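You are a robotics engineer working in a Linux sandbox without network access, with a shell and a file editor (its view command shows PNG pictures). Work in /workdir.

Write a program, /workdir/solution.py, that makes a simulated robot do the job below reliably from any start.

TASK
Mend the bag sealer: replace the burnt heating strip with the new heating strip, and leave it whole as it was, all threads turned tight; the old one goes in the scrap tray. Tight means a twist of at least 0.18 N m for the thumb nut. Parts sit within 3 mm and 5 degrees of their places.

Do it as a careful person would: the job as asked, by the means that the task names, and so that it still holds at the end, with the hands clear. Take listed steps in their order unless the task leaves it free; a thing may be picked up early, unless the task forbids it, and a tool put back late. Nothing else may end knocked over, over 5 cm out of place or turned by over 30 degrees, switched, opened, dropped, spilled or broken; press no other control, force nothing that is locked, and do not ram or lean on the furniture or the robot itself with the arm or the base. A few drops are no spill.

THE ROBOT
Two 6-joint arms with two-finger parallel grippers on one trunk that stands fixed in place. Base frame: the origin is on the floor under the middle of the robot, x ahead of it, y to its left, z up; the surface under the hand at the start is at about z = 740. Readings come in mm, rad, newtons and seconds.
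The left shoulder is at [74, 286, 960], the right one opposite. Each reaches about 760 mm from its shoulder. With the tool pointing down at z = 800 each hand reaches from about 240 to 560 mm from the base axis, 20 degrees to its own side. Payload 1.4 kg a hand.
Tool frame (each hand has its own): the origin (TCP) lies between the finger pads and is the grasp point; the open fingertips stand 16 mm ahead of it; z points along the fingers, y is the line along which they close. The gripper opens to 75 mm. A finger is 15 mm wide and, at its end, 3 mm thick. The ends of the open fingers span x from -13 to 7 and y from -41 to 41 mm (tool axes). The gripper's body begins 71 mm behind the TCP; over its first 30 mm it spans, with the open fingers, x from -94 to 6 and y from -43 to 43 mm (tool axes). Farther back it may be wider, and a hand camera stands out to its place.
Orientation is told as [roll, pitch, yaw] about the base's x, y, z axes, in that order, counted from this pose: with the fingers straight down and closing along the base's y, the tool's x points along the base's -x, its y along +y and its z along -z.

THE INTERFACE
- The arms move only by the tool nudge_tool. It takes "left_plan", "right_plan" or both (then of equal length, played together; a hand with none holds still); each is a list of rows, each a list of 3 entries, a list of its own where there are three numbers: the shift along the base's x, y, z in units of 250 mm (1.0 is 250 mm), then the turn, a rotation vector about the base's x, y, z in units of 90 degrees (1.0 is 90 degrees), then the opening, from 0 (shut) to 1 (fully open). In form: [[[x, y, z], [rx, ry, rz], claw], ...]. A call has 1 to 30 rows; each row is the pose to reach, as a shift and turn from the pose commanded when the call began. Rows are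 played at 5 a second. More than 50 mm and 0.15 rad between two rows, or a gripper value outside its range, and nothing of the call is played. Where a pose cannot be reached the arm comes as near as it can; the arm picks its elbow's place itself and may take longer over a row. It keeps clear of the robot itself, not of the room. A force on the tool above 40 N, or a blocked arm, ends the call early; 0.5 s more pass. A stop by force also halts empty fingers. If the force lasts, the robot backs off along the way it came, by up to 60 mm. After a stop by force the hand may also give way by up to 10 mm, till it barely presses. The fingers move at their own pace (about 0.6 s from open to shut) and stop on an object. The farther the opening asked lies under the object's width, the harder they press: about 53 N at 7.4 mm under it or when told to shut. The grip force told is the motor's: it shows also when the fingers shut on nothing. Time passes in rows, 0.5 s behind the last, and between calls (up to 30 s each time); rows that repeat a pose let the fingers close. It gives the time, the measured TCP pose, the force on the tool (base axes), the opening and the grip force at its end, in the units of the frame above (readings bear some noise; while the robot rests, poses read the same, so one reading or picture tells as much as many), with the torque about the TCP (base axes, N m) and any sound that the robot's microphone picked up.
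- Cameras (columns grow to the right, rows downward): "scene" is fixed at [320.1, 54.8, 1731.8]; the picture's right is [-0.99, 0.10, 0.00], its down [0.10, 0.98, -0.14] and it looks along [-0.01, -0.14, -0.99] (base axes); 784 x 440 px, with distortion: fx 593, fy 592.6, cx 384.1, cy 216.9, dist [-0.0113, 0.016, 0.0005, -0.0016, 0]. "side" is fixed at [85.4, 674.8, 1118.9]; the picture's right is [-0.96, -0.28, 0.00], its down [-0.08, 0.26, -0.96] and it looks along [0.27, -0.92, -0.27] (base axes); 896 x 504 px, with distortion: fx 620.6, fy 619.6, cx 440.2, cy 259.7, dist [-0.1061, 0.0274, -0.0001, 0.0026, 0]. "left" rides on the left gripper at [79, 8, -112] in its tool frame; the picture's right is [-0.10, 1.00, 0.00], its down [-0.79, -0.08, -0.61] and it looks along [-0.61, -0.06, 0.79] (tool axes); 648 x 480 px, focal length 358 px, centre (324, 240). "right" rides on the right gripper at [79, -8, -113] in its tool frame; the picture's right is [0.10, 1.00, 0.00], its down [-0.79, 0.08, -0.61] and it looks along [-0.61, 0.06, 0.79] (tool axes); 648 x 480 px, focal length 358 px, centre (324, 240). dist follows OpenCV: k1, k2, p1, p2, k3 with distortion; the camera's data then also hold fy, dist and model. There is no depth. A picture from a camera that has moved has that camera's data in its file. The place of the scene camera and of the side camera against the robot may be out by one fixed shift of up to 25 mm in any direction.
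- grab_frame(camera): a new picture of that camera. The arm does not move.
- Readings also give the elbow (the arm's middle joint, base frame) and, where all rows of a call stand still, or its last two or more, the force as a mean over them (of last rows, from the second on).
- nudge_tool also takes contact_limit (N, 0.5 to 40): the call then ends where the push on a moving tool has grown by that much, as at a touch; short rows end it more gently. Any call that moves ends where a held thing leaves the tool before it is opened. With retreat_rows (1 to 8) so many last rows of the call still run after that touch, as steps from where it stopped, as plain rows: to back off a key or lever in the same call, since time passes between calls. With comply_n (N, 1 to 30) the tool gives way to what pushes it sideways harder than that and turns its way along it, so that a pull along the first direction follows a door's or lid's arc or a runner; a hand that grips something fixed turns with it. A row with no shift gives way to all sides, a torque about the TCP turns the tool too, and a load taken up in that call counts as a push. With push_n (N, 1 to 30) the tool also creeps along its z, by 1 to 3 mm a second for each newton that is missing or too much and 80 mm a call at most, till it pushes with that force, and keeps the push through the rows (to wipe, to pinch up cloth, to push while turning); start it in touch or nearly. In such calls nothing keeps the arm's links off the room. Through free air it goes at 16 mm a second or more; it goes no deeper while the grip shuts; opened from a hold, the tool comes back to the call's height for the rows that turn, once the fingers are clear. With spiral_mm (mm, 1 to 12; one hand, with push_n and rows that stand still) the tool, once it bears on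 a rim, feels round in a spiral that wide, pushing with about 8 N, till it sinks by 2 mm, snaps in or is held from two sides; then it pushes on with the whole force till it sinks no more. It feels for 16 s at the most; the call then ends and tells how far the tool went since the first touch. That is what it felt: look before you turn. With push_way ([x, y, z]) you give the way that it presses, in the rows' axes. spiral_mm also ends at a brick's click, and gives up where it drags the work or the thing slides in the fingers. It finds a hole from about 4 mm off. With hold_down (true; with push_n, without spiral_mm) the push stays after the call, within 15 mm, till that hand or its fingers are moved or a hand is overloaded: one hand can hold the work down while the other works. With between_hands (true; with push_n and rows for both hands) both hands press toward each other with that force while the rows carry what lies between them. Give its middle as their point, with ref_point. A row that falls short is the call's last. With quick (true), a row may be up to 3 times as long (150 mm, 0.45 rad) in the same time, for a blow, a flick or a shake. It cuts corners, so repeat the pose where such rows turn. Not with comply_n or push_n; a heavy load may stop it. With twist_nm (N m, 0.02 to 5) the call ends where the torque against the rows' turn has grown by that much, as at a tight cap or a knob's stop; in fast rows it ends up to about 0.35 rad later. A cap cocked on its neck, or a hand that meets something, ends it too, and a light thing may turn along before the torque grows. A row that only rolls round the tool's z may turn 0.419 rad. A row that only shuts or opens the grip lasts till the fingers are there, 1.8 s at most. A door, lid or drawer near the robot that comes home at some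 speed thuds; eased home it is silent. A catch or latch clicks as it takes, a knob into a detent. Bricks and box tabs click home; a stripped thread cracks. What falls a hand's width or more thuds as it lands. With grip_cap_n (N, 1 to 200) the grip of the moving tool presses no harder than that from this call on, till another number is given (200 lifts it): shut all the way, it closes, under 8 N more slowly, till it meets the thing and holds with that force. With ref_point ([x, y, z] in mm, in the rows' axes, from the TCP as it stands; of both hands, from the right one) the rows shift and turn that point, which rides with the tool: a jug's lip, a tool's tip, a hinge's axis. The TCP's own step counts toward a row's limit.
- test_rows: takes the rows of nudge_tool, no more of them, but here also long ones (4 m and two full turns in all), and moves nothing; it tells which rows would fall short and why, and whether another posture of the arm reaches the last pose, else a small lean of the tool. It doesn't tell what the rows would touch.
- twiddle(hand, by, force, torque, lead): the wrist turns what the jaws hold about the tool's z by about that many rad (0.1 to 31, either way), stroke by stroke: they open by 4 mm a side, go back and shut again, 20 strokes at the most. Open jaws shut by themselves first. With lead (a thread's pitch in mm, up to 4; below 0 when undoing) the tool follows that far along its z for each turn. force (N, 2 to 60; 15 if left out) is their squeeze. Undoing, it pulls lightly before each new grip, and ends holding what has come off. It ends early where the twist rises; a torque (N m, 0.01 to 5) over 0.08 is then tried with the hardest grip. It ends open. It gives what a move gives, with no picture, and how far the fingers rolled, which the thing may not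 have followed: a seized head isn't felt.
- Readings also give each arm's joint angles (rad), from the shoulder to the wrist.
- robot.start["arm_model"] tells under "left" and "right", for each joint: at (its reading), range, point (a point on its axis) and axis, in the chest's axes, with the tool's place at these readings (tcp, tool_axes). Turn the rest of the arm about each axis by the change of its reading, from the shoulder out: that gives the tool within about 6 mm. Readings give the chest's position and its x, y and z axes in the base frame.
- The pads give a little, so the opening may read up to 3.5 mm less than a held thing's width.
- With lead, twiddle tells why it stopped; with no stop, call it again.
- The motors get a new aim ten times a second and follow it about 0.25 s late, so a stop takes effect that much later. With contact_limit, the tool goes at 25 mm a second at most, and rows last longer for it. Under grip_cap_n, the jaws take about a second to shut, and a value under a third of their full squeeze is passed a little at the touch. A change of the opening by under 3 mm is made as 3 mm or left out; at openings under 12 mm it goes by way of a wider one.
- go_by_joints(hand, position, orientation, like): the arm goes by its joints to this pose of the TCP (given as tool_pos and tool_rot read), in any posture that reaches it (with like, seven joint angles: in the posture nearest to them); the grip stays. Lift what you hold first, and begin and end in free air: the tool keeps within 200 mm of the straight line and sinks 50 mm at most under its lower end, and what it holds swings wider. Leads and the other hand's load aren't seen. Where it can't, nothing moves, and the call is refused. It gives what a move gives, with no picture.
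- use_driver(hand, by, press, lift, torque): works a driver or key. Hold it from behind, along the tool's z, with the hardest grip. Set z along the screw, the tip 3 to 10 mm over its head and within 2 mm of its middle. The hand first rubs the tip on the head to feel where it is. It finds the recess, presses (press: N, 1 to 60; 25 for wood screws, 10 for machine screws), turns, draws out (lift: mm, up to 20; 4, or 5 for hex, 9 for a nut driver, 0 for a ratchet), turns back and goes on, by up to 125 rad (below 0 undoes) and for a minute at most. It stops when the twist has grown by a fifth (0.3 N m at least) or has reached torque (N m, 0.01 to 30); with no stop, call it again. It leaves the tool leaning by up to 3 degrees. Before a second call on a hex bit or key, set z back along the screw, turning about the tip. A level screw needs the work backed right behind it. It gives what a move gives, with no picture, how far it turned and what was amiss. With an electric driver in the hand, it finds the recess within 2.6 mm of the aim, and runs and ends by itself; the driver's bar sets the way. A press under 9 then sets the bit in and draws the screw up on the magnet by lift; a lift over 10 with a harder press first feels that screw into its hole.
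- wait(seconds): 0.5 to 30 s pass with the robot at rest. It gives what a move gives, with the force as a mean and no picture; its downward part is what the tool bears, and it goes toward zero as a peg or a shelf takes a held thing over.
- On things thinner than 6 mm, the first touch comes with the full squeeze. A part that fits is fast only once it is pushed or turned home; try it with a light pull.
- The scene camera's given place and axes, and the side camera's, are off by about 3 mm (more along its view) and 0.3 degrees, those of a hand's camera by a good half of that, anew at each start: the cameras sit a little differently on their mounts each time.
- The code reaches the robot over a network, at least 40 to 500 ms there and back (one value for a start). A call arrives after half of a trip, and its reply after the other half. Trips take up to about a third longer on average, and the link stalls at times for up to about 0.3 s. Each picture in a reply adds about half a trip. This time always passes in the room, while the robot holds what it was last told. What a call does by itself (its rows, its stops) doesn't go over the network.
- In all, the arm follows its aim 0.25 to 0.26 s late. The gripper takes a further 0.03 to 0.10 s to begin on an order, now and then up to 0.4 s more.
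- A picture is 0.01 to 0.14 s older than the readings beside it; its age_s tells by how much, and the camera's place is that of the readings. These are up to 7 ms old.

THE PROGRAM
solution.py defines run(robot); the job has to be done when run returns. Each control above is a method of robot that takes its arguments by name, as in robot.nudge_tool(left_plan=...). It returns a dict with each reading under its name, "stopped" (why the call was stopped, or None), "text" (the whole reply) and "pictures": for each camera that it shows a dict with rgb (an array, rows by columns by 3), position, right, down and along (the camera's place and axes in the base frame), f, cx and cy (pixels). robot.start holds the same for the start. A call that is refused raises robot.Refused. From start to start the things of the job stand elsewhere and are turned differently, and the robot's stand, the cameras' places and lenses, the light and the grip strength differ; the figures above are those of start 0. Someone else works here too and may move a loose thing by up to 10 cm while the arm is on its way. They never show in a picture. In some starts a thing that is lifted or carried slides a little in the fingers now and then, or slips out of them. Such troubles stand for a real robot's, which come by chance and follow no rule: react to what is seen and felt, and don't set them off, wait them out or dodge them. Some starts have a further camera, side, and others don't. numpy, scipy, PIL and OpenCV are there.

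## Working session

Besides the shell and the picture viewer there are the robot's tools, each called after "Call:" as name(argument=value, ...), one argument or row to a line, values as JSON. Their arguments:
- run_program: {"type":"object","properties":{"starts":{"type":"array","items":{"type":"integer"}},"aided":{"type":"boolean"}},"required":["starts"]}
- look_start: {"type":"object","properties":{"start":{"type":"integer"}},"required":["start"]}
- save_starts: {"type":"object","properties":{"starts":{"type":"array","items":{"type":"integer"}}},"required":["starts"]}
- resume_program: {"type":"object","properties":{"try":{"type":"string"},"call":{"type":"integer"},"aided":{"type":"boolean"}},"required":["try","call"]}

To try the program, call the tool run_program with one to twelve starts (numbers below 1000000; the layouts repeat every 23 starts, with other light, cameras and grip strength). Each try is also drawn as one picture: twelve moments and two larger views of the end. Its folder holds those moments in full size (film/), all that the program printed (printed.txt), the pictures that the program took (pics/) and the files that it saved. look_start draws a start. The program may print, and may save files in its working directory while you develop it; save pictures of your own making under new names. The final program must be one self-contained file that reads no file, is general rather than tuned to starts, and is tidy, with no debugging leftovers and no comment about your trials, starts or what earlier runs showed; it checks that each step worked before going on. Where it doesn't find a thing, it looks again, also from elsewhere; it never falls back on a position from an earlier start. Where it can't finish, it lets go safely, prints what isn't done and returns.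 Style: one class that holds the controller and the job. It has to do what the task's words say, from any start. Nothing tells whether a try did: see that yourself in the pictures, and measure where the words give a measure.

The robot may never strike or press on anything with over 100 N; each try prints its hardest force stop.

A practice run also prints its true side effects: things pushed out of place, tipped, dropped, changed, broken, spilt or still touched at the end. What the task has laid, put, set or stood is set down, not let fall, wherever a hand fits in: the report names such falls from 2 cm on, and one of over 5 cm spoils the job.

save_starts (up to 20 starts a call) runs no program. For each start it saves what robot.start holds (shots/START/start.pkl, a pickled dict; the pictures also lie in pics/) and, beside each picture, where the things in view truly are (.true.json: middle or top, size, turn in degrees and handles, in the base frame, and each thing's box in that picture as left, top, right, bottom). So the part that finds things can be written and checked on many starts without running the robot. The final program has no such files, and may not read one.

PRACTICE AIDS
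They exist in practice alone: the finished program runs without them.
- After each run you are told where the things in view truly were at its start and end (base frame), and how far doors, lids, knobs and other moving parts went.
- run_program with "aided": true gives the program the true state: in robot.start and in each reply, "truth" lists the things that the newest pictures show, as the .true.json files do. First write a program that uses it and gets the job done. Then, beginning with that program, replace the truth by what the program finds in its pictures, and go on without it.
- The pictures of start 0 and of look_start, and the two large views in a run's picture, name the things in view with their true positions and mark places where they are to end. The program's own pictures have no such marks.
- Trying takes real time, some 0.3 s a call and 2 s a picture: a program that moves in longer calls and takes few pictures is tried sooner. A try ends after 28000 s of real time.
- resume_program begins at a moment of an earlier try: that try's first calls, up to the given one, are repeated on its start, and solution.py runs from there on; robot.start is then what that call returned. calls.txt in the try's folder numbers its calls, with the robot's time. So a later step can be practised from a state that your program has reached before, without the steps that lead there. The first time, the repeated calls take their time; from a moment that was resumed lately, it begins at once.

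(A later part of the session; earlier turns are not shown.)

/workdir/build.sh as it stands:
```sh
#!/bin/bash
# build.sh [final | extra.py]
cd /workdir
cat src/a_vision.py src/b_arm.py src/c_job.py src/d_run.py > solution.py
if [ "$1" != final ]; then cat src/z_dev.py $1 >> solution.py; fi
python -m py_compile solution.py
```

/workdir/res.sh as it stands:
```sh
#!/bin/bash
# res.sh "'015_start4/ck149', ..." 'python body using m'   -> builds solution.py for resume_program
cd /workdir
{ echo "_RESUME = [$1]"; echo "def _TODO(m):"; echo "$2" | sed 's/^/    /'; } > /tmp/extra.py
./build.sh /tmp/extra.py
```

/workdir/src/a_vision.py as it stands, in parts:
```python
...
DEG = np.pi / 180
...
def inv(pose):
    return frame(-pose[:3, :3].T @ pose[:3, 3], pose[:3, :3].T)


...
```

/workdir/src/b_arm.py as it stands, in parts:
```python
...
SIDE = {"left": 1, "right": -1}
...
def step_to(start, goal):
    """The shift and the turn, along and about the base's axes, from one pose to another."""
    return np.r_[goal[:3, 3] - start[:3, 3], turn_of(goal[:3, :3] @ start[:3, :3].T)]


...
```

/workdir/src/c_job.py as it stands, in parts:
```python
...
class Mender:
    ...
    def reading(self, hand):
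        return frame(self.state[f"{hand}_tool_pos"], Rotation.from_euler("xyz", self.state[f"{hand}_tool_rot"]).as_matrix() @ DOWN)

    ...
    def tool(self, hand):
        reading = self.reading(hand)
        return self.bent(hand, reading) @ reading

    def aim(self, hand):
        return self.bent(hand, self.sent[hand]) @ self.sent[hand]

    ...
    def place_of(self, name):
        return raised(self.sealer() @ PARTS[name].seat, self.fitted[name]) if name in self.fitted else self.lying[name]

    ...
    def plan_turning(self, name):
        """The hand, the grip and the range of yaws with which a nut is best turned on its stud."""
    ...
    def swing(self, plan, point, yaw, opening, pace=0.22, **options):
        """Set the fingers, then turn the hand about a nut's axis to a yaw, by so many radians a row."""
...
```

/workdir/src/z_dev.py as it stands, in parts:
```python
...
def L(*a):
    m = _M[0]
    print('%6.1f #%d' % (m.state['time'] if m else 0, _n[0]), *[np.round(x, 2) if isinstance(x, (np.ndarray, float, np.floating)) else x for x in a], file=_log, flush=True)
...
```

```bash
cd /workdir && ls runs/019_start4 | head -30; ls runs/016_start4 | head; ls runs/019_start4/film; cat mont.py ed.py; grep -E "RES" runs/019_start4/log.txt | cut -c1-220
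```

```text
calls.txt
ck211.pkl
film
film.png
fit001.jpg
fit002.jpg
fit003.jpg
fit004.jpg
fit005.jpg
fit006.jpg
fit007.jpg
fit008.jpg
fit009.jpg
fit010.jpg
fit011.jpg
fit012.jpg
fit013.jpg
fit014.jpg
fit015.jpg
fit016.jpg
fit017.jpg
fit018.jpg
log.txt
pics
printed.txt
solution.py
calls.txt
ck168.pkl
ck174.pkl
ck199.pkl
film
film.png
fit001.jpg
fit002.jpg
fit003.jpg
fit004.jpg
00_447s.png
01_483s.png
02_494s.png
03_524s.png
04_566s.png
05_588s.png
06_605s.png
07_614s.png
08_631s.png
09_648s.png
10_656s.png
11_668s.png
import sys,cv2,numpy as np
def mont(files,cols,out,scale=1.0):
    ims=[cv2.imread(f) if isinstance(f,str) else f for f in files]
    h=max(i.shape[0] for i in ims); w=max(i.shape[1] for i in ims)
    rows=(len(ims)+cols-1)//cols
    M=np.zeros((rows*h,cols*w,3),np.uint8)
    for k,i in enumerate(ims):
        M[k//cols*h:k//cols*h+i.shape[0],k%cols*w:k%cols*w+i.shape[1]]=i
    if scale!=1: M=cv2.resize(M,None,fx=scale,fy=scale,interpolation=cv2.INTER_AREA if scale<1 else cv2.INTER_CUBIC)
    cv2.imwrite(out,M)
if __name__=='__main__':
    mont(sys.argv[4:],int(sys.argv[2]),sys.argv[1],float(sys.argv[3]))
"""tiny edit helpers (dev only)"""
class F:
    def __init__(s,p): s.p='/workdir/src/'+p; s.s=open(s.p).read()
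    def rep(s,a,b):
        assert a in s.s,a
        s.s=s.s.replace(a,b); return s
    def cut(s,a,b,new):
        i=s.s.index(a); j=s.s.index(b,i) if b else len(s.s)
        s.s=s.s[:i]+new+s.s[j:]; return s
    def save(s): open(s.p,'w').write(s.s)
 485.1 #220 RES probe 8 [-3.22 -0.25 -1.62]
 486.8 #221 RES probe -8 [-1.81  1.9  -1.87]
 488.0 #222 RES probe 0 [-2.75  0.14 -1.5 ]
 490.3 #223 RES [([463.0, 87.0, 841.0], -91.0, 0)]
 493.5 #225 RES 0 [([463.0, 87.0, 840.0], 133.0, 0)] M [-0.12, -0.28, 0.04] lag -0.52 z 852.75 51.2
 496.8 #227 RES off False
 504.0 #229 RES 1 [([463.0, 87.0, 840.0], -4.0, 0)] M [0.04, 0.22, 0.07] lag -0.85 z 854.0 50.8
 507.1 #231 RES off False
 514.0 #233 RES 2 [([463.0, 87.0, 840.0], -141.0, 0)] M [0.01, -0.05, 0.01] lag -0.51 z 855.6 45.8
 517.1 #235 RES off False
 523.9 #238 RES 3 [([463.0, 87.0, 839.0], 81.0, 0)] M [-0.05, -0.29, 0.01] lag -0.11 z 855.7 51.0
 531.0 #240 RES 4 [([463.0, 87.0, 839.0], -55.0, 0)] M [-0.03, -0.01, 0.03] lag -0.16 z 855.3 49.9
 537.9 #242 RES 5 [([463.0, 87.0, 839.0], 168.0, 0)] M [0.13, 0.31, 0.03] lag -0.71 z 856.01 50.9
 544.8 #245 RES 6 [([463.0, 87.0, 839.0], 32.0, 0)] M [-0.04, 0.33, -0.02] lag -0.6 z 855.81 49.9
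 551.9 #247 RES 7 [([463.0, 87.0, 838.0], -105.0, 0)] M [0.13, 0.41, 0.03] lag -0.92 z 855.6 50.4
 558.8 #249 RES 8 [([463.0, 87.0, 838.0], 118.0, 0)] M [-0.03, -0.28, -0.05] lag -0.66 z 854.4 50.4
 565.7 #252 RES 9 [([463.0, 87.0, 838.0], -20.0, 0)] M [-0.06, -0.23, -0.01] lag -0.27 z 853.52 50.4
 572.8 #254 RES 10 [([463.0, 87.0, 837.0], -156.0, 0)] M [-0.01, -0.01, 0.03] lag -0.48 z 853.81 51.1
 579.5 #256 RES 11 [([463.0, 87.0, 837.0], 67.0, 0)] M [-0.02, 0.01, 0.03] lag -0.6 z 853.53 50.2
 587.9 #259 RES 12 [([463.0, 87.0, 837.0], -70.0, 0)] M [-0.04, -0.05, 0.01] lag -0.23 z 853.24 14.5
 596.4 #262 RES 13 [([463.0, 87.0, 836.0], 157.0, 0)] M [-0.02, -0.13, 0.0] lag -0.42 z 853.56 8.7
 604.9 #265 RES 14 [([463.0, 88.0, 836.0], 20.0, 0)] M [0.04, -0.05, 0.08] lag -0.88 z 852.15 12.5
 613.5 #268 RES 15 [([463.0, 88.0, 836.0], -100.0, 0)] M [0.01, 0.03, 0.18] lag -1.44 z 853.22 15.2
 622.0 #271 RES 16 [([463.0, 88.0, 836.0], -104.0, 0)] M [0.0, -0.02, 0.14] lag -1.44 z 852.34 13.4
 630.5 #274 RES 17 [([462.0, 88.0, 836.0], -105.0, 0)] M [0.03, -0.02, 0.12] lag -1.84 z 851.63 13.3
 639.1 #277 RES 18 [([462.0, 88.0, 836.0], -106.0, 0)] M [0.03, 0.09, 0.13] lag -1.13 z 851.32 11.4
 647.6 #280 RES 19 [([462.0, 88.0, 836.0], -106.0, 0)] M [0.02, -0.03, 0.05] lag -0.93 z 851.4 13.2
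 656.1 #283 RES 20 [([462.0, 88.0, 836.0], -107.0, 0)] M [0.02, -0.08, 0.1] lag -1.21 z 850.67 11.1
 664.6 #286 RES 21 [([462.0, 88.0, 836.0], -107.0, 0)] M [-0.02, 0.0, 0.1] lag -1.32 z 850.15 11.0
```

View /workdir/start0/pics/000_scene.png

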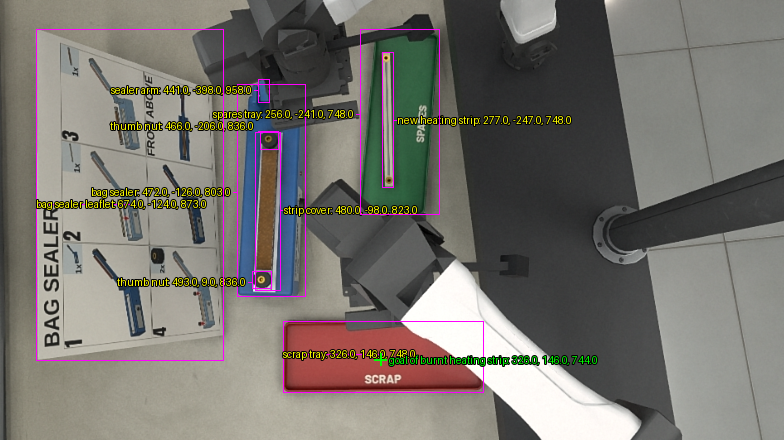

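```bash
cd /workdir && for r in 016_start4 017_start4 018_start4; do echo == $r; grep -vE "grab_|nudge" runs/$r/log.txt | cut -c1-200 | head -70; done
```

```text
== 016_start4
 379.5 #149 > install new
 381.8 #151   locate 1 new_strip_model span 8 share 0.83 chg [ 0.7   0.11  0.13  0.14 -0.73 -0.11] sd [0.45 0.19 0.72 1.6  1.67 0.12]
 381.8 #151    held [-65.2  -0.1   8.6] [-179.6    0.6 -179.9]
 381.8 #151   locate 2 sealer_model span 8 share 0.94 chg [-1.58 -0.34  0.54 -0.11  0.06 -0.05] sd [0.06 0.06 0.3  0.27 0.43 0.07]
 384.0 #153   locate 3 new_strip_model span 8 share 0.86 chg [-0.14 -0.04  0.06 -0.14  0.37  0.05] sd [0.42 0.19 0.68 1.52 1.53 0.1 ]
 384.0 #153    held [-65.1  -0.    9. ] [-179.7    0.2 -179.9]
 384.0 #153   locate 4 sealer_model span 8 share 0.93 chg [-0.26 -0.29  0.71  0.02  0.   -0.02] sd [0.06 0.05 0.22 0.24 0.34 0.07]
 384.0 #153    above [ -0.37   1.88 -22.95]
 385.5 #155   locate 5 new_strip_model span 8 share 0.89 chg [ 0.02  0.03 -0.15  0.16  0.08  0.03] sd [0.39 0.19 0.65 1.52 1.36 0.1 ]
 385.5 #155    held [-65.1   0.    9.2] [-179.6    0.1 -180. ]
 385.5 #155   locate 6 sealer_model span 8 share 0.93 chg [-0.1   0.16  0.57  0.07 -0.06  0.01] sd [0.06 0.05 0.21 0.23 0.33 0.07]
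 385.5 #155    above [ -0.15   1.22 -22.  ]
 387.1 #157   locate 7 new_strip_model span 8 share 0.87 chg [-0.09 -0.03 -0.08 -0.2   0.35  0.03] sd [0.41 0.19 0.67 1.55 1.47 0.1 ]
 387.1 #157    held [-65.1   0.    9.7] [-179.8   -0.2  180. ]
 387.1 #157   locate 8 sealer_model span 8 share 0.93 chg [ 0.3   0.25  0.34 -0.01 -0.04  0.04] sd [0.06 0.05 0.22 0.23 0.34 0.06]
 387.1 #157    above [ -1.04   1.   -25.29]
 391.4 #159   locate 9 new_strip_model span 8 share 0.87 chg [ 0.09  0.   -0.09 -0.08 -0.21  0.03] sd [0.42 0.19 0.71 1.52 1.52 0.11]
 391.4 #159    held [-65.2   0.1   9.6] [-179.8   -0.   180. ]
 391.4 #159   locate 10 sealer_model span 8 share 0.93 chg [ 0.07  0.29  0.39  0.15 -0.02  0.05] sd [0.06 0.05 0.2  0.22 0.31 0.06]
 391.4 #159    down 0.8 [ -1.13  -0.13 -16.92]
 397.8 #162   locate 11 new_strip_model span 8 share 0.88 chg [-0.05 -0.02  0.21 -0.06 -0.07  0.04] sd [0.41 0.18 0.69 1.52 1.53 0.11]
 397.8 #162    held [-65.1   0.1   9.3] [-179.9    0.1  179.9]
 397.8 #162   locate 12 sealer_model span 8 share 0.93 chg [ 0.73  0.65  0.16 -0.01  0.14  0.21] sd [0.06 0.05 0.22 0.23 0.33 0.07]
 397.8 #162    both [ 0.64 -1.27 18.64 -0.03 -0.93 -0.14]
 399.7 #164   locate 13 new_strip_model span 8 share 0.88 chg [ 0.23  0.01  0.04  0.06 -0.81 -0.04] sd [0.42 0.19 0.76 1.57 1.61 0.12]
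 399.7 #164    held [-65.2   0.1   8.3] [-179.8    0.9  180. ]
 399.7 #164   locate 14 sealer_model span 8 share 0.93 chg [0.34 0.56 0.36 0.13 0.08 0.16] sd [0.05 0.06 0.21 0.22 0.31 0.07]
 399.7 #164    seat [ 1.55 -1.59  6.06  0.01 -1.75 -0.19]
 404.2 #168   locate 15 sealer_model span 8 share 0.85 chg [-0.52 -0.33 -0.04  0.02  0.03 -0.04] sd [0.06 0.05 0.22 0.22 0.36 0.06]
 404.2 #168   locate 16 new_strip_model span 8 share 0.81 chg [ 0.68 -0.64 -2.96 -0.04  0.64 -0.18] sd [0.22 0.06 0.9  0.59 0.51 0.04]
 404.2 #168    after [ 1.23 -0.19 -3.59 -0.04  0.64 -0.18]
 404.2 #168 CHECKPOINT install 168
 404.2 #168 > fetch cover
 404.2 #168 > approach cover
 407.2 #170   locate 17 cover_model span 8 share 0.91 chg [ 1.88  3.26 -0.04 -0.03 -0.33  0.14] sd [0.27 0.09 0.67 0.57 0.42 0.06]
 411.9 #173 > lift
 414.2 #174 CHECKPOINT lift 174
 414.2 #174 > install cover
 416.7 #176   locate 18 cover_model span 8 share 0.86 chg [ 0.93  0.1   1.5  -0.41 -0.3   0.29] sd [0.56 0.18 0.73 1.03 0.96 0.14]
 416.7 #176    held [-67.5   0.5   4.7] [179.6   0.5 179.7]
 416.7 #176   locate 19 sealer_model span 8 share 0.93 chg [-0.14 -0.07 -0.24 -0.11  0.08  0.04] sd [0.07 0.07 0.32 0.32 0.46 0.08]
 419.1 #178   locate 20 cover_model span 8 share 0.86 chg [-0.04 -0.    0.05 -0.31  0.08 -0.01] sd [0.61 0.21 0.8  1.03 1.13 0.18]
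 419.1 #178    held [-67.4   0.6   4.8] [179.3   0.4 179.7]
 419.1 #178   locate 21 sealer_model span 8 share 0.92 chg [-0.5  -0.36  0.14 -0.04 -0.06 -0.09] sd [0.06 0.08 0.26 0.28 0.37 0.08]
 419.1 #178    above [  0.81  -1.69 -14.85]
 420.6 #180   locate 22 cover_model span 8 share 0.86 chg [-0.07 -0.01  0.14  0.06 -0.   -0.  ] sd [0.74 0.29 1.05 1.13 2.3  0.41]
 420.6 #180    held [-67.4   0.5   4.7] [179.4   0.4 179.7]
 420.6 #180   locate 23 sealer_model span 8 share 0.92 chg [-0.37 -0.37  0.45 -0.01  0.   -0.09] sd [0.07 0.07 0.25 0.27 0.37 0.08]
 420.6 #180    above [  0.91  -0.99 -13.44]
 422.1 #182   locate 24 cover_model span 8 share 0.86 chg [-0.1   0.01  0.23  0.16  0.03 -0.05] sd [0.74 0.29 1.03 1.1  2.29 0.4 ]
 422.1 #182    held [-67.3   0.5   4.5] [179.5   0.3 179.8]
 422.1 #182   locate 25 sealer_model span 8 share 0.92 chg [-0.13 -0.13  0.18  0.07  0.   -0.08] sd [0.06 0.07 0.26 0.27 0.35 0.07]
 422.1 #182    above [  0.48  -0.13 -15.58]
 426.4 #184   locate 26 cover_model span 8 share 0.73 chg [ 1.55  0.1  -0.3   0.12 -3.67  0.51] sd [0.69 0.3  1.05 1.21 2.31 0.4 ]
 426.4 #184    held [-67.9   1.2   0.4] [179.6   4.  179.2]
 426.4 #184   locate 27 sealer_model span 8 share 0.93 chg [ 0.25  0.05 -0.1   0.24  0.02  0.01] sd [0.06 0.06 0.22 0.22 0.32 0.08]
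 426.4 #184    down 0.8 [-2.35 -1.94 -4.47]
 429.1 #186   locate 28 cover_model span 8 share 0.86 chg [-0.58 -0.22 -0.96 -0.06  2.59 -0.68] sd [0.75 0.29 1.04 1.17 2.38 0.39]
 429.1 #186    held [-68.1   0.1   4.5] [179.6   1.4 179.9]
 429.1 #186   locate 29 sealer_model span 8 share 0.93 chg [ 0.51  0.19  0.01  0.19 -0.01  0.07] sd [0.06 0.06 0.25 0.24 0.36 0.08]
 429.1 #186    down 2.5 [-1.94 -0.56 -9.73]
 431.0 #188   locate 30 cover_model span 8 share 0.86 chg [-0.6   0.13  1.07 -0.1   0.25  0.12] sd [0.72 0.27 1.05 1.14 2.35 0.4 ]
 431.0 #188    held [-67.5   0.4   3.8] [179.5   1.2 179.8]
 431.0 #188   locate 31 sealer_model span 8 share 0.92 chg [-0.3  -0.1   0.17 -0.07  0.01 -0.04] sd [0.06 0.07 0.26 0.28 0.37 0.08]
 431.0 #188    above [  0.28   0.08 -14.88]
 435.3 #190   locate 32 cover_model span 8 share 0.73 chg [ 0.59 -0.06 -0.62 -0.01 -0.83  0.12] sd [0.74 0.29 1.05 1.13 2.33 0.4 ]
 435.3 #190    held [-67.9   0.5   3.4] [179.5   2.  179.7]
 435.3 #190   locate 33 sealer_model span 8 share 0.92 chg [ 0.19  0.    0.05  0.17 -0.   -0.03] sd [0.06 0.06 0.23 0.23 0.33 0.08]
 435.3 #190    down 0.8 [-1.37 -0.31 -6.27]
 441.6 #193   locate 34 cover_model span 8 share 0.86 chg [-0.24 -0.11 -0.21 -0.03  1.02 -0.21] sd [0.76 0.28 1.08 1.12 2.35 0.4 ]
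== 017_start4
 381.8 #151   locate 1 new_strip_model span 8 share 0.83 chg [ 0.65  0.11  0.13  0.17 -0.62 -0.1 ] sd [0.43 0.19 0.72 1.58 1.62 0.11]
 381.8 #151    held [-65.2  -0.1   8.8] [-179.5    0.5 -179.9]
 381.8 #151   locate 2 sealer_model span 8 share 0.94 chg [-1.92 -0.39  0.11 -0.09  0.07 -0.06] sd [0.06 0.05 0.25 0.26 0.39 0.06]
 386.9 #155   locate 3 new_strip_model span 8 share 0.89 chg [-0.15 -0.01 -0.1  -0.02  0.6   0.1 ] sd [0.39 0.19 0.65 1.52 1.38 0.09]
 386.9 #155    held [-65.1   0.1   9.6] [-179.6   -0.1  180. ]
 386.9 #155   locate 4 sealer_model span 8 share 0.93 chg [1.01 0.72 0.36 0.1  0.01 0.17] sd [0.06 0.05 0.21 0.22 0.31 0.07]
 386.9 #155 RES new (0, 0) [-0.76 -0.45 22.28] [ 1.   -1.56 15.47] [0.6, 1.7, -0.1] [-0.09  0.11 -0.8  -0.02  0.6   0.1 ]
 392.5 #159   locate 5 new_strip_model span 8 share 0.88 chg [-0.1   0.01 -0.35  0.09  0.63  0.15] sd [0.41 0.19 0.7  1.54 1.49 0.1 ]
 392.5 #159    held [-65.2   0.1   9.8] [-179.5   -0.2  179.9]
 392.5 #159   locate 6 sealer_model span 8 share 0.93 chg [ 0.35  0.36  0.53 -0.01  0.04  0.12] sd [0.06 0.05 0.2  0.22 0.31 0.07]
 392.5 #159 RES new (1.5, 0) [ 2.19 -1.77 27.95] [ 1.49 -0.08 13.56] [0.6, 0.8, -0.2] [-0.03  0.17 -1.09  0.09  0.63  0.15]
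 398.2 #163   locate 7 new_strip_model span 8 share 0.89 chg [ 0.01 -0.03 -0.25 -0.16  0.28  0.16] sd [0.39 0.19 0.67 1.52 1.43 0.1 ]
 398.2 #163    held [-65.2   0.1   9.3] [-179.7    0.2  179.9]
 398.2 #163   locate 8 sealer_model span 8 share 0.93 chg [-1.15 -0.81  0.42  0.04  0.03 -0.08] sd [0.07 0.05 0.2  0.22 0.31 0.06]
 398.2 #163 RES new (-1.5, 0) [-0.13 -0.28 28.32] [-0.23 -1.31 15.8 ] [-0.8, 0.0, -0.2] [ 0.04  0.18 -0.57 -0.16  0.28  0.16]
 403.8 #167   locate 9 new_strip_model span 8 share 0.89 chg [-0.03 -0.04 -0.13 -0.17  0.21  0.19] sd [0.38 0.19 0.68 1.52 1.44 0.1 ]
 403.8 #167    held [-65.2   0.1   9.1] [-179.7    0.3  179.9]
 403.8 #167   locate 10 sealer_model span 8 share 0.93 chg [ 0.98  0.75  0.38  0.05 -0.01  0.13] sd [0.06 0.05 0.2  0.22 0.3  0.06]
 403.8 #167 RES new (2.5, 0) [ 2.42 -1.02 28.56] [ 2.95 -0.45 13.16] [0.0, -0.9, -0.1] [-0.    0.2  -0.38 -0.17  0.21  0.19]
 409.3 #171   locate 11 new_strip_model span 8 share 0.88 chg [ 0.03 -0.05 -0.15 -0.26  0.1   0.19] sd [0.39 0.19 0.72 1.55 1.51 0.1 ]
 409.3 #171    held [-65.2   0.2   9. ] [-179.8    0.4  179.9]
 409.3 #171   locate 12 sealer_model span 8 share 0.93 chg [-0.62 -0.69 -0.25 -0.02 -0.06 -0.11] sd [0.07 0.05 0.2  0.23 0.31 0.06]
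 409.3 #171 RES new (-2.5, 0) [-1.22 -0.49 25.98] [-3.16  0.46 20.83] [1.9, 1.8, 5.2] [ 0.04  0.21 -0.27 -0.26  0.1   0.19]
 415.1 #175   locate 13 new_strip_model span 8 share 0.88 chg [-0.   -0.03 -0.36 -0.22  0.45  0.21] sd [0.39 0.19 0.69 1.53 1.45 0.1 ]
 415.1 #175    held [-65.2   0.2   9.6] [-179.8    0.   179.9]
 415.1 #175   locate 14 sealer_model span 8 share 0.92 chg [ 0.94  0.84  0.04  0.16 -0.04  0.12] sd [0.06 0.05 0.21 0.23 0.32 0.06]
 415.1 #175 RES new (3.5, 0) [ 2.46 -0.13 25.71] [ 3.03 -0.64 18.22] [0.4, -0.5, 0.5] [ 0.05  0.24 -0.89 -0.22  0.45  0.21]
 420.8 #179   locate 15 new_strip_model span 8 share 0.88 chg [ 0.11 -0.02 -0.26 -0.07  0.12  0.21] sd [0.4  0.19 0.7  1.54 1.49 0.1 ]
 420.8 #179    held [-65.3   0.2   9.1] [-179.6    0.4  179.9]
 420.8 #179   locate 16 sealer_model span 8 share 0.93 chg [-0.75 -0.84 -0.16 -0.04 -0.05 -0.11] sd [0.07 0.05 0.2  0.23 0.31 0.06]
 420.8 #179 RES new (-3.5, 0) [-2.   -0.25 25.95] [-3.48  0.65 20.94] [0.5, 1.9, 4.1] [ 0.12  0.24 -0.39 -0.07  0.12  0.21]
 426.4 #183   locate 17 new_strip_model span 8 share 0.9 chg [-0.11 -0.02 -0.59 -0.24  1.    0.26] sd [0.39 0.18 0.68 1.5  1.39 0.1 ]
 426.4 #183    held [-65.2   0.3  10.5] [-179.8   -0.5  179.8]
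 426.4 #183   locate 18 sealer_model span 8 share 0.93 chg [ 0.78  0.89  0.26  0.04 -0.01  0.12] sd [0.07 0.05 0.21 0.22 0.32 0.06]
 426.4 #183 RES new (0, 1.5) [ 0.5   0.88 27.  ] [ 1.96  0.77 15.62] [-0.2, -0.6, -0.3] [-0.    0.31 -1.76 -0.24  1.    0.26]
 432.1 #187   locate 19 new_strip_model span 8 share 0.89 chg [ 0.11 -0.04 -0.12 -0.15 -0.07  0.21] sd [0.4  0.19 0.7  1.54 1.49 0.1 ]
 432.1 #187    held [-65.3   0.2   8.8] [-179.7    0.5  179.9]
 432.1 #187   locate 20 sealer_model span 8 share 0.93 chg [-0.76 -0.45  0.36  0.08  0.02 -0.07] sd [0.06 0.05 0.2  0.22 0.31 0.06]
 432.1 #187 RES new (0, -1.5) [ 1.01 -1.08 26.86] [ 0.69 -1.07 13.77] [-0.5, 0.5, -1.0] [ 0.1   0.23 -0.05 -0.15 -0.07  0.21]
 438.0 #191   locate 21 new_strip_model span 8 share 0.89 chg [ 0.18 -0.03  0.01 -0.09 -0.36  0.19] sd [0.39 0.19 0.72 1.56 1.53 0.1 ]
 438.0 #191    held [-65.3   0.1   8.3] [-179.6    0.8  179.9]
 438.0 #191   locate 22 sealer_model span 8 share 0.93 chg [ 0.72  0.27 -0.31 -0.07 -0.05  0.06] sd [0.07 0.05 0.2  0.23 0.31 0.06]
 438.0 #191 RES new (0, 2.5) [ 0.55  1.42 27.14] [ 0.07  1.62 20.9 ] [0.5, 0.7, 3.1] [ 0.14  0.2   0.43 -0.09 -0.36  0.19]
 443.6 #195   locate 23 new_strip_model span 8 share 0.88 chg [ 0.11 -0.05 -0.16 -0.36  0.05  0.21] sd [0.39 0.19 0.7  1.52 1.46 0.1 ]
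 443.6 #195    held [-65.3   0.2   9. ] [-179.9    0.4  179.9]
 443.6 #195   locate 24 sealer_model span 8 share 0.93 chg [-0.35 -0.32 -0.33  0.08  0.06 -0.07] sd [0.07 0.05 0.21 0.23 0.32 0.06]
 443.6 #195 RES new (0, -2.5) [ 0.77 -3.2  27.48] [ 0.44 -3.24 20.98] [0.2, 0.6, 3.4] [ 0.11  0.24 -0.21 -0.36  0.05  0.21]
 449.2 #199   locate 25 new_strip_model span 8 share 0.87 chg [ 0.1  -0.03  0.09 -0.08 -0.08  0.21] sd [0.4  0.19 0.7  1.53 1.52 0.1 ]
 449.2 #199    held [-65.3   0.2   8.6] [-179.6    0.6  179.9]
 449.2 #199   locate 26 sealer_model span 8 share 0.93 chg [ 0.92  0.46 -0.19 -0.03 -0.09  0.08] sd [0.07 0.05 0.22 0.24 0.35 0.07]
 449.2 #199 RES new (0, 3.5) [-0.41  2.95 24.45] [-0.95  3.33 21.01] [1.0, 1.1, 4.0] [ 0.09  0.22  0.19 -0.08 -0.08  0.21]
 449.2 #199 > install new
 450.8 #201   locate 27 new_strip_model span 8 share 0.85 chg [ 0.19 -0.01 -0.11 -0.13 -0.19  0.17] sd [0.45 0.19 0.72 1.53 1.64 0.11]
 450.8 #201    held [-65.4   0.1   8.6] [-179.7    0.7  179.9]
 450.8 #201   locate 28 sealer_model span 8 share 0.93 chg [-0.14  0.44  0.14 -0.23  0.08  0.14] sd [0.06 0.05 0.25 0.27 0.37 0.06]
 452.7 #203   locate 29 new_strip_model span 8 share 0.9 chg [ 0.2  -0.05  0.57 -0.01 -1.18 -0.03] sd [0.36 0.2  0.68 1.6  1.38 0.1 ]
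 452.7 #203    held [-65.4   0.    6.7] [-179.7    1.9  180. ]
 452.7 #203   locate 30 sealer_model span 8 share 0.93 chg [-1.02 -0.89  0.52 -0.12 -0.06 -0.16] sd [0.06 0.05 0.22 0.24 0.34 0.06]
 452.7 #203    above [  1.72  -1.4  -24.01]
 454.2 #205   locate 31 new_strip_model span 8 share 0.88 chg [-0.15 -0.02 -0.31 -0.3   0.79  0.03] sd [0.4  0.2  0.73 1.55 1.55 0.11]
 454.2 #205    held [-65.4   0.1   7.9] [-180.     1.1  179.9]
 454.2 #205   locate 32 sealer_model span 8 share 0.93 chg [-0.46 -0.37  0.25 -0.16  0.11 -0.05] sd [0.06 0.05 0.22 0.24 0.33 0.06]
 454.2 #205    above [  0.77  -0.94 -26.46]
 455.9 #207   locate 33 new_strip_model span 8 share 0.88 chg [-0.17  0.02 -0.36  0.    0.81  0.04] sd [0.4  0.19 0.69 1.5  1.47 0.11]
 455.9 #207    held [-65.3   0.2   9.2] [-180.     0.3  179.9]
 455.9 #207   locate 34 sealer_model span 8 share 0.93 chg [-0.22 -0.38 -0.17 -0.06  0.02 -0.06] sd [0.06 0.05 0.23 0.24 0.36 0.06]
 455.9 #207    above [ -0.48  -0.26 -27.7 ]
 460.2 #209   locate 35 new_strip_model span 8 share 0.9 chg [-0.16 -0.01 -0.22 -0.11  0.73  0.06] sd [0.39 0.18 0.67 1.51 1.39 0.1 ]
 460.2 #209    held [-65.2   0.3  10.3] [179.9  -0.5 179.8]
 460.2 #209   locate 36 sealer_model span 8 share 0.93 chg [-0.47 -0.12  0.09  0.16  0.03 -0.07] sd [0.06 0.05 0.21 0.22 0.32 0.07]
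== 018_start4
 447.5 #199 > plan_turning front
 447.5 #199    plan left lean 15.0 -96.89 40.62
 447.5 #199 > fetch front
 447.5 #199 > park front
 447.5 #199 > way_to_park front
 447.5 #199    spot left [510. 155. 754.] [ 0.   0.  32.1] cpu 0.11
 447.5 #199 > approach front
 455.2 #202   locate 1 nut_model span 8 share 0.0 chg [0. 0. 0. 0. 0. 0.] sd [15.   15.    2.5   0.6   0.6   0.01]
 455.2 #202   locate 2 nut_model span 30 share 0.11 chg [-20.29 -30.6    0.11  -0.01   0.    -0.  ] sd [1.29 0.58 2.04 0.6  0.6  0.01]
 455.2 #202 !! SETBACK approach the front nut isn't where it was
Traceback (most recent call last):
  File "solution.py", line 1194, in run
    try: (_TODO or Mender.run)(m)
         ~~~~~~~~~~~~~~~~~~~~~^^^
  File "solution.py", line 1201, in _TODO
    m.fetch(name,[plan])
    ~~~~~~~^^^^^^^^^^^^^
  File "solution.py", line 1166, in g
    try: r = f(self, *a, **kw)
             ~^^^^^^^^^^^^^^^^
  File "solution.py", line 989, in fetch
    self.park(name, ends)
    ~~~~~~~~~^^^^^^^^^^^^
  File "solution.py", line 1166, in g
    try: r = f(self, *a, **kw)
             ~^^^^^^^^^^^^^^^^
  File "solution.py", line 995, in park
    self.grasp(name, take.hand, self.approach(name, take))
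                                ~~~~~~~~~~~~~^^^^^^^^^^^^
  File "solution.py", line 1166, in g
    try: r = f(self, *a, **kw)
             ~^^^^^^^^^^^^^^^^
  File "solution.py", line 921, in approach
    seen = self.see_part(view, name, pose)
  File "solution.py", line 750, in see_part
    raise Setback(f"the {thing.title} isn't where it was")
<run_path>.Setback: the front nut isn't where it was
```

```bash
cd /workdir && python mont.py v/a.png 3 0.8 runs/016_start4/fit0{05,06,09,10,13,14}.jpg
```

```text
(no output)
```

View /workdir/v/a.png

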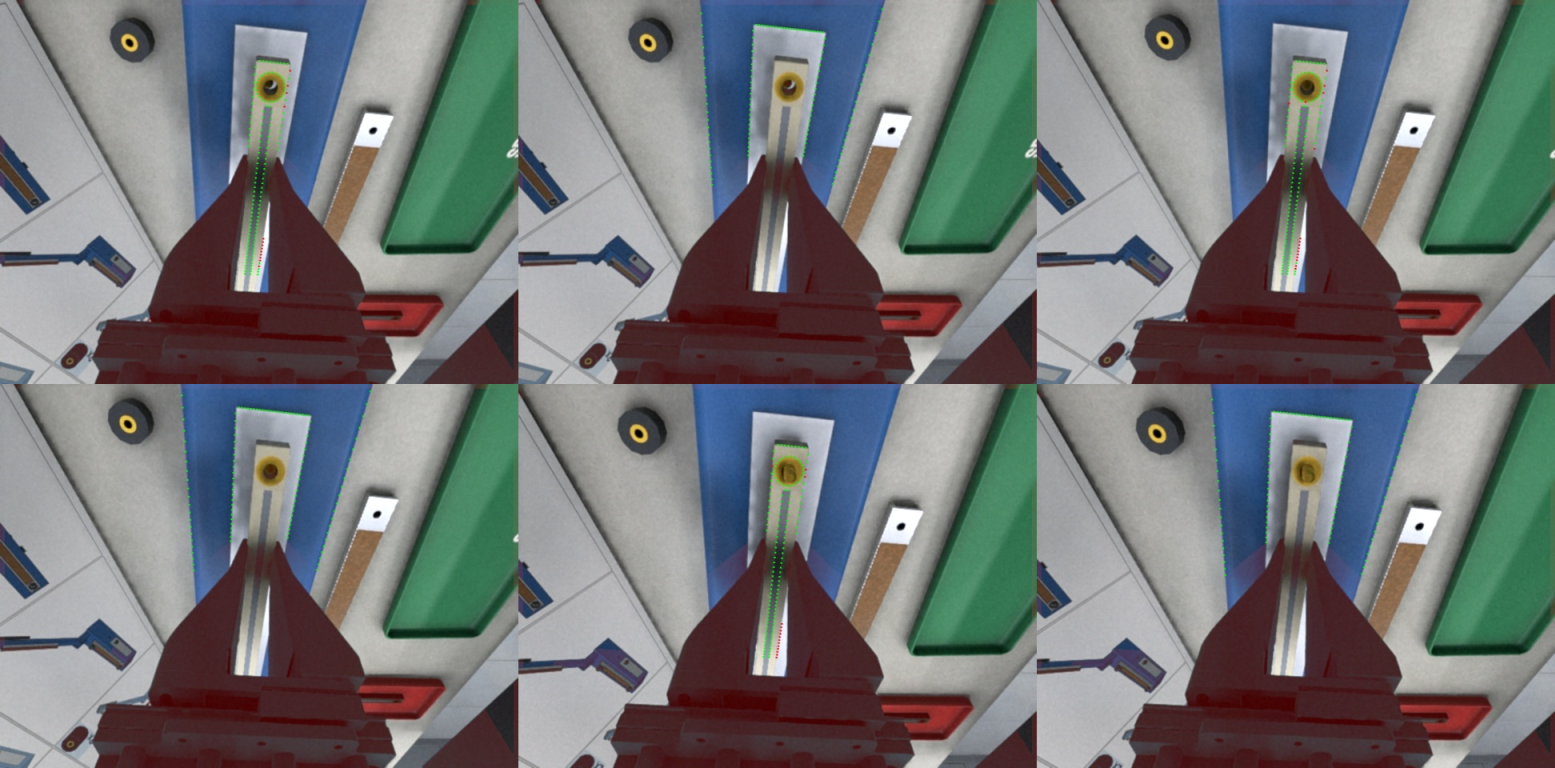

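```bash
cd /workdir && tail -3 runs/019_start4/calls.txt | cut -c1-200; cat > x4.txt <<'E'
name='front'; m.held=None; m.fitted[name]=0.0; m.sent={h:m.reading(h) for h in SIDE}; m.opening['left']=37
plan=m.plan_turning(name); hand=plan.hand
point=(m.tool(hand)@inv(plan.grip))[:3,3]; L('RES point',point,m.place_of(name)[:3,3])
def nut():
    m.robot.grab_frame(camera='scene')
    return [(t['name'][:5],t['centre'],t['yaw']) for t in m.robot.truth if (t['name']=='thumb nut' and t['centre'][2]>800) or t['name']=='bag sealer']
yaw=plan.high
m.swing(plan,point,yaw-0.01,17); L('RES',nut(),m.state[hand+'_moment'])
for k in range(36):
    yaw-=(1 if k<14 else 2 if k<24 else 5)*DEG
    m.swing(plan,point,yaw,17,0.14)
    M=m.state[hand+'_moment']; e=step_to(m.tool(hand),m.aim(hand)); t=[l for l in m.state['text'].split('\n') if 'ound' in l]
    L('RES',k,(yaw-plan.high)/DEG,nut(),'M',M,'lag',e[5]/DEG,e[:3],m.state[hand+'_finger_force'],m.state[hand+'_grip_width'],t)
E
./res.sh "'019_start4/ck211'" "$(cat x4.txt)"
```

```text
285 664.6 s nudge_tool
286 664.8 s grab_frame
287 668.3 s nudge_tool
```

Call:
resume_program(
  try="019_start4",
  call=287,
  aided=true,
)

```text
start 4: the program ran to its end; ended at 725 s after 74 calls; force stops 0; side effects: sealer nut is still touched; picture: runs/020_start4/film.png
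truly, at the start (base frame, mm): bag sealer middle [442.0, -47.0, 803.0], turned -97.0 degrees; new heating strip middle [243.0, -80.0, 748.0], turned 88.0 degrees; strip cover middle [450.0, -20.0, 823.0], turned -97.0 degrees; thumb nut middle [463.0, 87.0, 836.0], turned -97.0 degrees; thumb nut middle [436.0, -127.0, 836.0], turned -97.0 degrees; scrap tray top [344.0, 268.0, 744.0], turned 178.0 degrees; sealer arm middle [410.0, -319.0, 958.0], turned to 140.0 degrees (shut 0.0, open 140.0); spares tray middle [248.0, -53.0, 748.0], turned -90.0 degrees; scrap tray middle [344.0, 268.0, 748.0], turned 178.0 degrees
truly, at the end (base frame, mm): bag sealer middle [441.0, -47.0, 803.0], turned -97.0 degrees; strip cover middle [449.0, -19.0, 823.0], turned -97.0 degrees; thumb nut middle [462.0, 88.0, 836.0], turned -139.0 degrees; thumb nut middle [527.0, -127.0, 747.0], turned -131.0 degrees; burnt heating strip middle [349.0, 264.0, 748.0], turned -2.0 degrees; scrap tray top [344.0, 268.0, 744.0], turned 178.0 degrees; sealer arm middle [411.0, -319.0, 958.0], turned to 140.0 degrees (shut 0.0, open 140.0); bag sealer leaflet middle [675.0, 57.0, 873.0], turned -85.0 degrees; scrap tray middle [344.0, 268.0, 748.0], turned 178.0 degrees; spares tray middle [248.0, -53.0, 748.0], turned -90.0 degrees
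truly, parts that move: sealer arm turns from 0 (shut) to 140 (open) degrees: 140 at the start, 140 to 140 on the way, 140 at the end
resume 019_start4/ck211.pkl 2085.9
cpu 2
```

```bash
cd /workdir && grep -E "RES" runs/020_start4/log.txt | cut -c1-230 | sed "s/('bag s', //; s/('thumb', //; s/\.0,/,/g; s/\.0\]/]/g"
```

```text
 668.3 #211 RES point [457.6   85.43 844.86] [459.81  86.17 843.  ]
 671.1 #213 RES [[441, -47, 803], -97.0), [462, 88, 836], -107.0)] [0.13, 0.12, 0.03]
 672.6 #215 RES 0 -1.0 [[441, -47, 803], -97.0), [462, 88, 836], -107.0)] M [0.08, 0.06, -0.02] lag -0.94 [-0.75  0.96 -0.13] 50.4 24.5 []
 674.0 #217 RES 1 -2.0 [[441, -47, 803], -97.0), [462, 88, 836], -108.0)] M [0.25, 0.23, 0.15] lag -1.66 [-1.06  0.2   0.17] 50.2 24.5 []
 675.5 #219 RES 2 -3.0 [[441, -47, 803], -97.0), [462, 88, 836], -108.0)] M [0.09, 0.05, 0.18] lag -1.93 [-1.15  0.04  0.16] 50.6 24.5 []
 677.0 #221 RES 3 -4.0 [[441, -47, 803], -97.0), [462, 88, 836], -109.0)] M [-0.19, -0.16, 0.19] lag -2.27 [-0.75  0.79  0.16] 50.9 24.5 []
 678.5 #223 RES 4 -5.0 [[441, -47, 803], -97.0), [462, 88, 836], -110.0)] M [0.1, 0.12, 0.21] lag -2.04 [-1.02  0.15  0.06] 50.5 24.5 []
 679.9 #225 RES 5 -6.0 [[441, -47, 803], -97.0), [462, 88, 836], -110.0)] M [-0.17, -0.14, 0.24] lag -2.48 [-0.82  0.39  0.16] 50.1 24.5 []
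 681.4 #227 RES 6 -7.0 [[441, -47, 803], -97.0), [462, 88, 836], -112.0)] M [0.01, 0.06, 0.21] lag -2.16 [-0.89  0.15  0.16] 50.9 24.5 []
 682.9 #229 RES 7 -8.0 [[441, -47, 803], -97.0), [462, 88, 836], -112.0)] M [-0.15, -0.11, 0.23] lag -2.54 [-0.79  0.4   0.16] 49.8 24.5 []
 684.4 #231 RES 8 -9.0 [[441, -47, 803], -97.0), [462, 88, 836], -113.0)] M [-0.14, -0.08, 0.2] lag -2.26 [-0.45  0.75  0.46] 50.3 24.2 []
 685.9 #233 RES 9 -10.0 [[441, -47, 803], -97.0), [462, 88, 836], -114.0)] M [-0.04, -0.05, 0.28] lag -2.41 [-0.74  0.41  0.17] 50.5 24.2 []
 687.3 #235 RES 10 -11.0 [[441, -47, 803], -97.0), [462, 88, 836], -115.0)] M [-0.09, -0.1, 0.28] lag -2.55 [-0.63  0.46  0.17] 50.4 24.2 []
 688.9 #237 RES 11 -12.0 [[441, -47, 803], -97.0), [462, 88, 836], -115.0)] M [-0.22, -0.14, 0.2] lag -2.2 [-0.58  0.72  0.07] 49.1 24.2 []
 690.4 #239 RES 12 -13.0 [[441, -47, 803], -97.0), [462, 88, 836], -115.0)] M [-0.12, -0.1, 0.3] lag -2.69 [-0.58  0.56  0.27] 50.3 24.2 []
 691.8 #241 RES 13 -14.0 [[441, -47, 803], -97.0), [462, 88, 836], -116.0)] M [-0.11, -0.09, 0.27] lag -2.58 [-0.56  0.52  0.26] 50.5 24.2 []
 693.3 #243 RES 14 -16.0 [[441, -47, 803], -97.0), [462, 88, 836], -116.0)] M [-0.2, -0.18, 0.22] lag -2.31 [-0.78  0.03  0.27] 50.2 24.2 []
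 694.8 #245 RES 15 -18.0 [[441, -47, 803], -97.0), [462, 88, 836], -116.0)] M [-0.05, -0.03, 0.23] lag -2.17 [-1.04 -0.05  0.15] 49.1 24.0 []
 696.3 #247 RES 16 -20.0 [[441, -47, 803], -97.0), [462, 88, 836], -117.0)] M [-0.18, -0.16, 0.15] lag -2.05 [-1.17  0.15 -0.06] 48.4 24.0 []
 697.8 #249 RES 17 -22.0 [[441, -47, 803], -97.0), [462, 88, 836], -117.0)] M [0.04, -0.02, 0.23] lag -2.28 [-2.02 -1.04  0.23] 47.5 23.8 []
 699.2 #251 RES 18 -24.0 [[441, -47, 803], -97.0), [462, 88, 836], -117.0)] M [0.02, -0.08, 0.26] lag -2.62 [-1.75 -0.45 -0.07] 47.4 23.8 []
 700.7 #253 RES 19 -26.0 [[441, -47, 803], -97.0), [462, 88, 836], -118.0)] M [-0.12, -0.06, 0.3] lag -2.94 [-1.3   0.14  0.33] 47.0 23.8 []
 702.2 #255 RES 20 -28.0 [[441, -47, 803], -97.0), [462, 88, 836], -119.0)] M [-0.12, 0, 0.31] lag -2.9 [-1.92 -0.86  0.43] 46.9 23.8 []
 703.6 #257 RES 21 -30.0 [[441, -47, 803], -97.0), [462, 88, 836], -121.0)] M [-0.01, 0, 0.42] lag -3.12 [-1.56 -0.07  0.23] 47.3 23.8 []
 705.1 #259 RES 22 -32.0 [[441, -47, 803], -97.0), [462, 88, 836], -122.0)] M [-0.06, 0.03, 0.35] lag -3.21 [-1.59 -0.17  0.23] 47.0 23.8 []
 706.6 #261 RES 23 -34.0 [[441, -47, 803], -97.0), [462, 88, 836], -124.0)] M [0.1, -0.03, 0.37] lag -3.33 [-1.63 -0.17  0.13] 47.3 23.8 []
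 708.1 #263 RES 24 -39.0 [[441, -47, 803], -97.0), [462, 88, 836], -128.0)] M [0.01, 0.03, 0.47] lag -3.82 [-1.63 -0.16  0.24] 47.3 23.8 []
 709.5 #265 RES 25 -44.0 [[441, -47, 803], -97.0), [462, 88, 836], -131.0)] M [0.29, 0.06, 0.49] lag -3.98 [-1.7   0.25  0.04] 48.3 24.0 []
 711.0 #267 RES 26 -49.0 [[441, -47, 803], -97.0), [462, 88, 836], -135.0)] M [0.08, -0.06, 0.57] lag -4.56 [-1.69  0.14  0.36] 48.4 24.0 []
 712.5 #269 RES 27 -54.0 [[441, -47, 803], -97.0), [462, 88, 836], -137.0)] M [-0.08, 0.07, 0.53] lag -4.7 [-2.15  0.62  0.15] 48.9 24.0 []
 714.0 #271 RES 28 -59.0 [[441, -47, 803], -97.0), [462, 88, 836], -137.0)] M [0.14, 0.03, 0.54] lag -4.1 [-2.36  0.57  0.05] 50.2 24.2 []
 715.7 #273 RES 29 -64.0 [[441, -47, 803], -97.0), [462, 88, 836], -138.0)] M [0.04, 0.02, 0.47] lag -3.4 [-2.76 -1.02 -0.04] 50.5 24.5 []
 717.1 #275 RES 30 -69.0 [[441, -47, 803], -97.0), [462, 88, 836], -138.0)] M [0.22, -0.06, 0.21] lag -2.45 [-1.75  0.34  0.45] 48.9 24.0 []
 718.6 #277 RES 31 -74.0 [[441, -47, 803], -97.0), [462, 88, 836], -138.0)] M [-0.12, 0.01, 0.24] lag -2.65 [-1.5  -0.09  0.15] 47.8 23.8 []
 720.1 #279 RES 32 -79.0 [[441, -47, 803], -97.0), [462, 88, 836], -138.0)] M [0.05, -0.07, 0.42] lag -3.58 [-1.64 -0.12  0.27] 47.5 23.8 []
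 721.6 #281 RES 33 -84.0 [[441, -47, 803], -97.0), [462, 88, 836], -138.0)] M [-0.16, 0.11, 0.61] lag -4.84 [-1.39  0.43  0.19] 48.8 24.0 []
 723.1 #283 RES 34 -89.0 [[441, -47, 803], -97.0), [462, 88, 836], -139.0)] M [-0.07, 0.04, 0.48] lag -4.1 [-1.01 -0.4   0.2 ] 49.4 24.2 []
 724.6 #285 RES 35 -94.0 [[441, -47, 803], -97.0), [462, 88, 836], -139.0)] M [-0.16, 0.11, 0.41] lag -3.79 [-0.62 -0.95  0.39] 51.1 24.5 []
```

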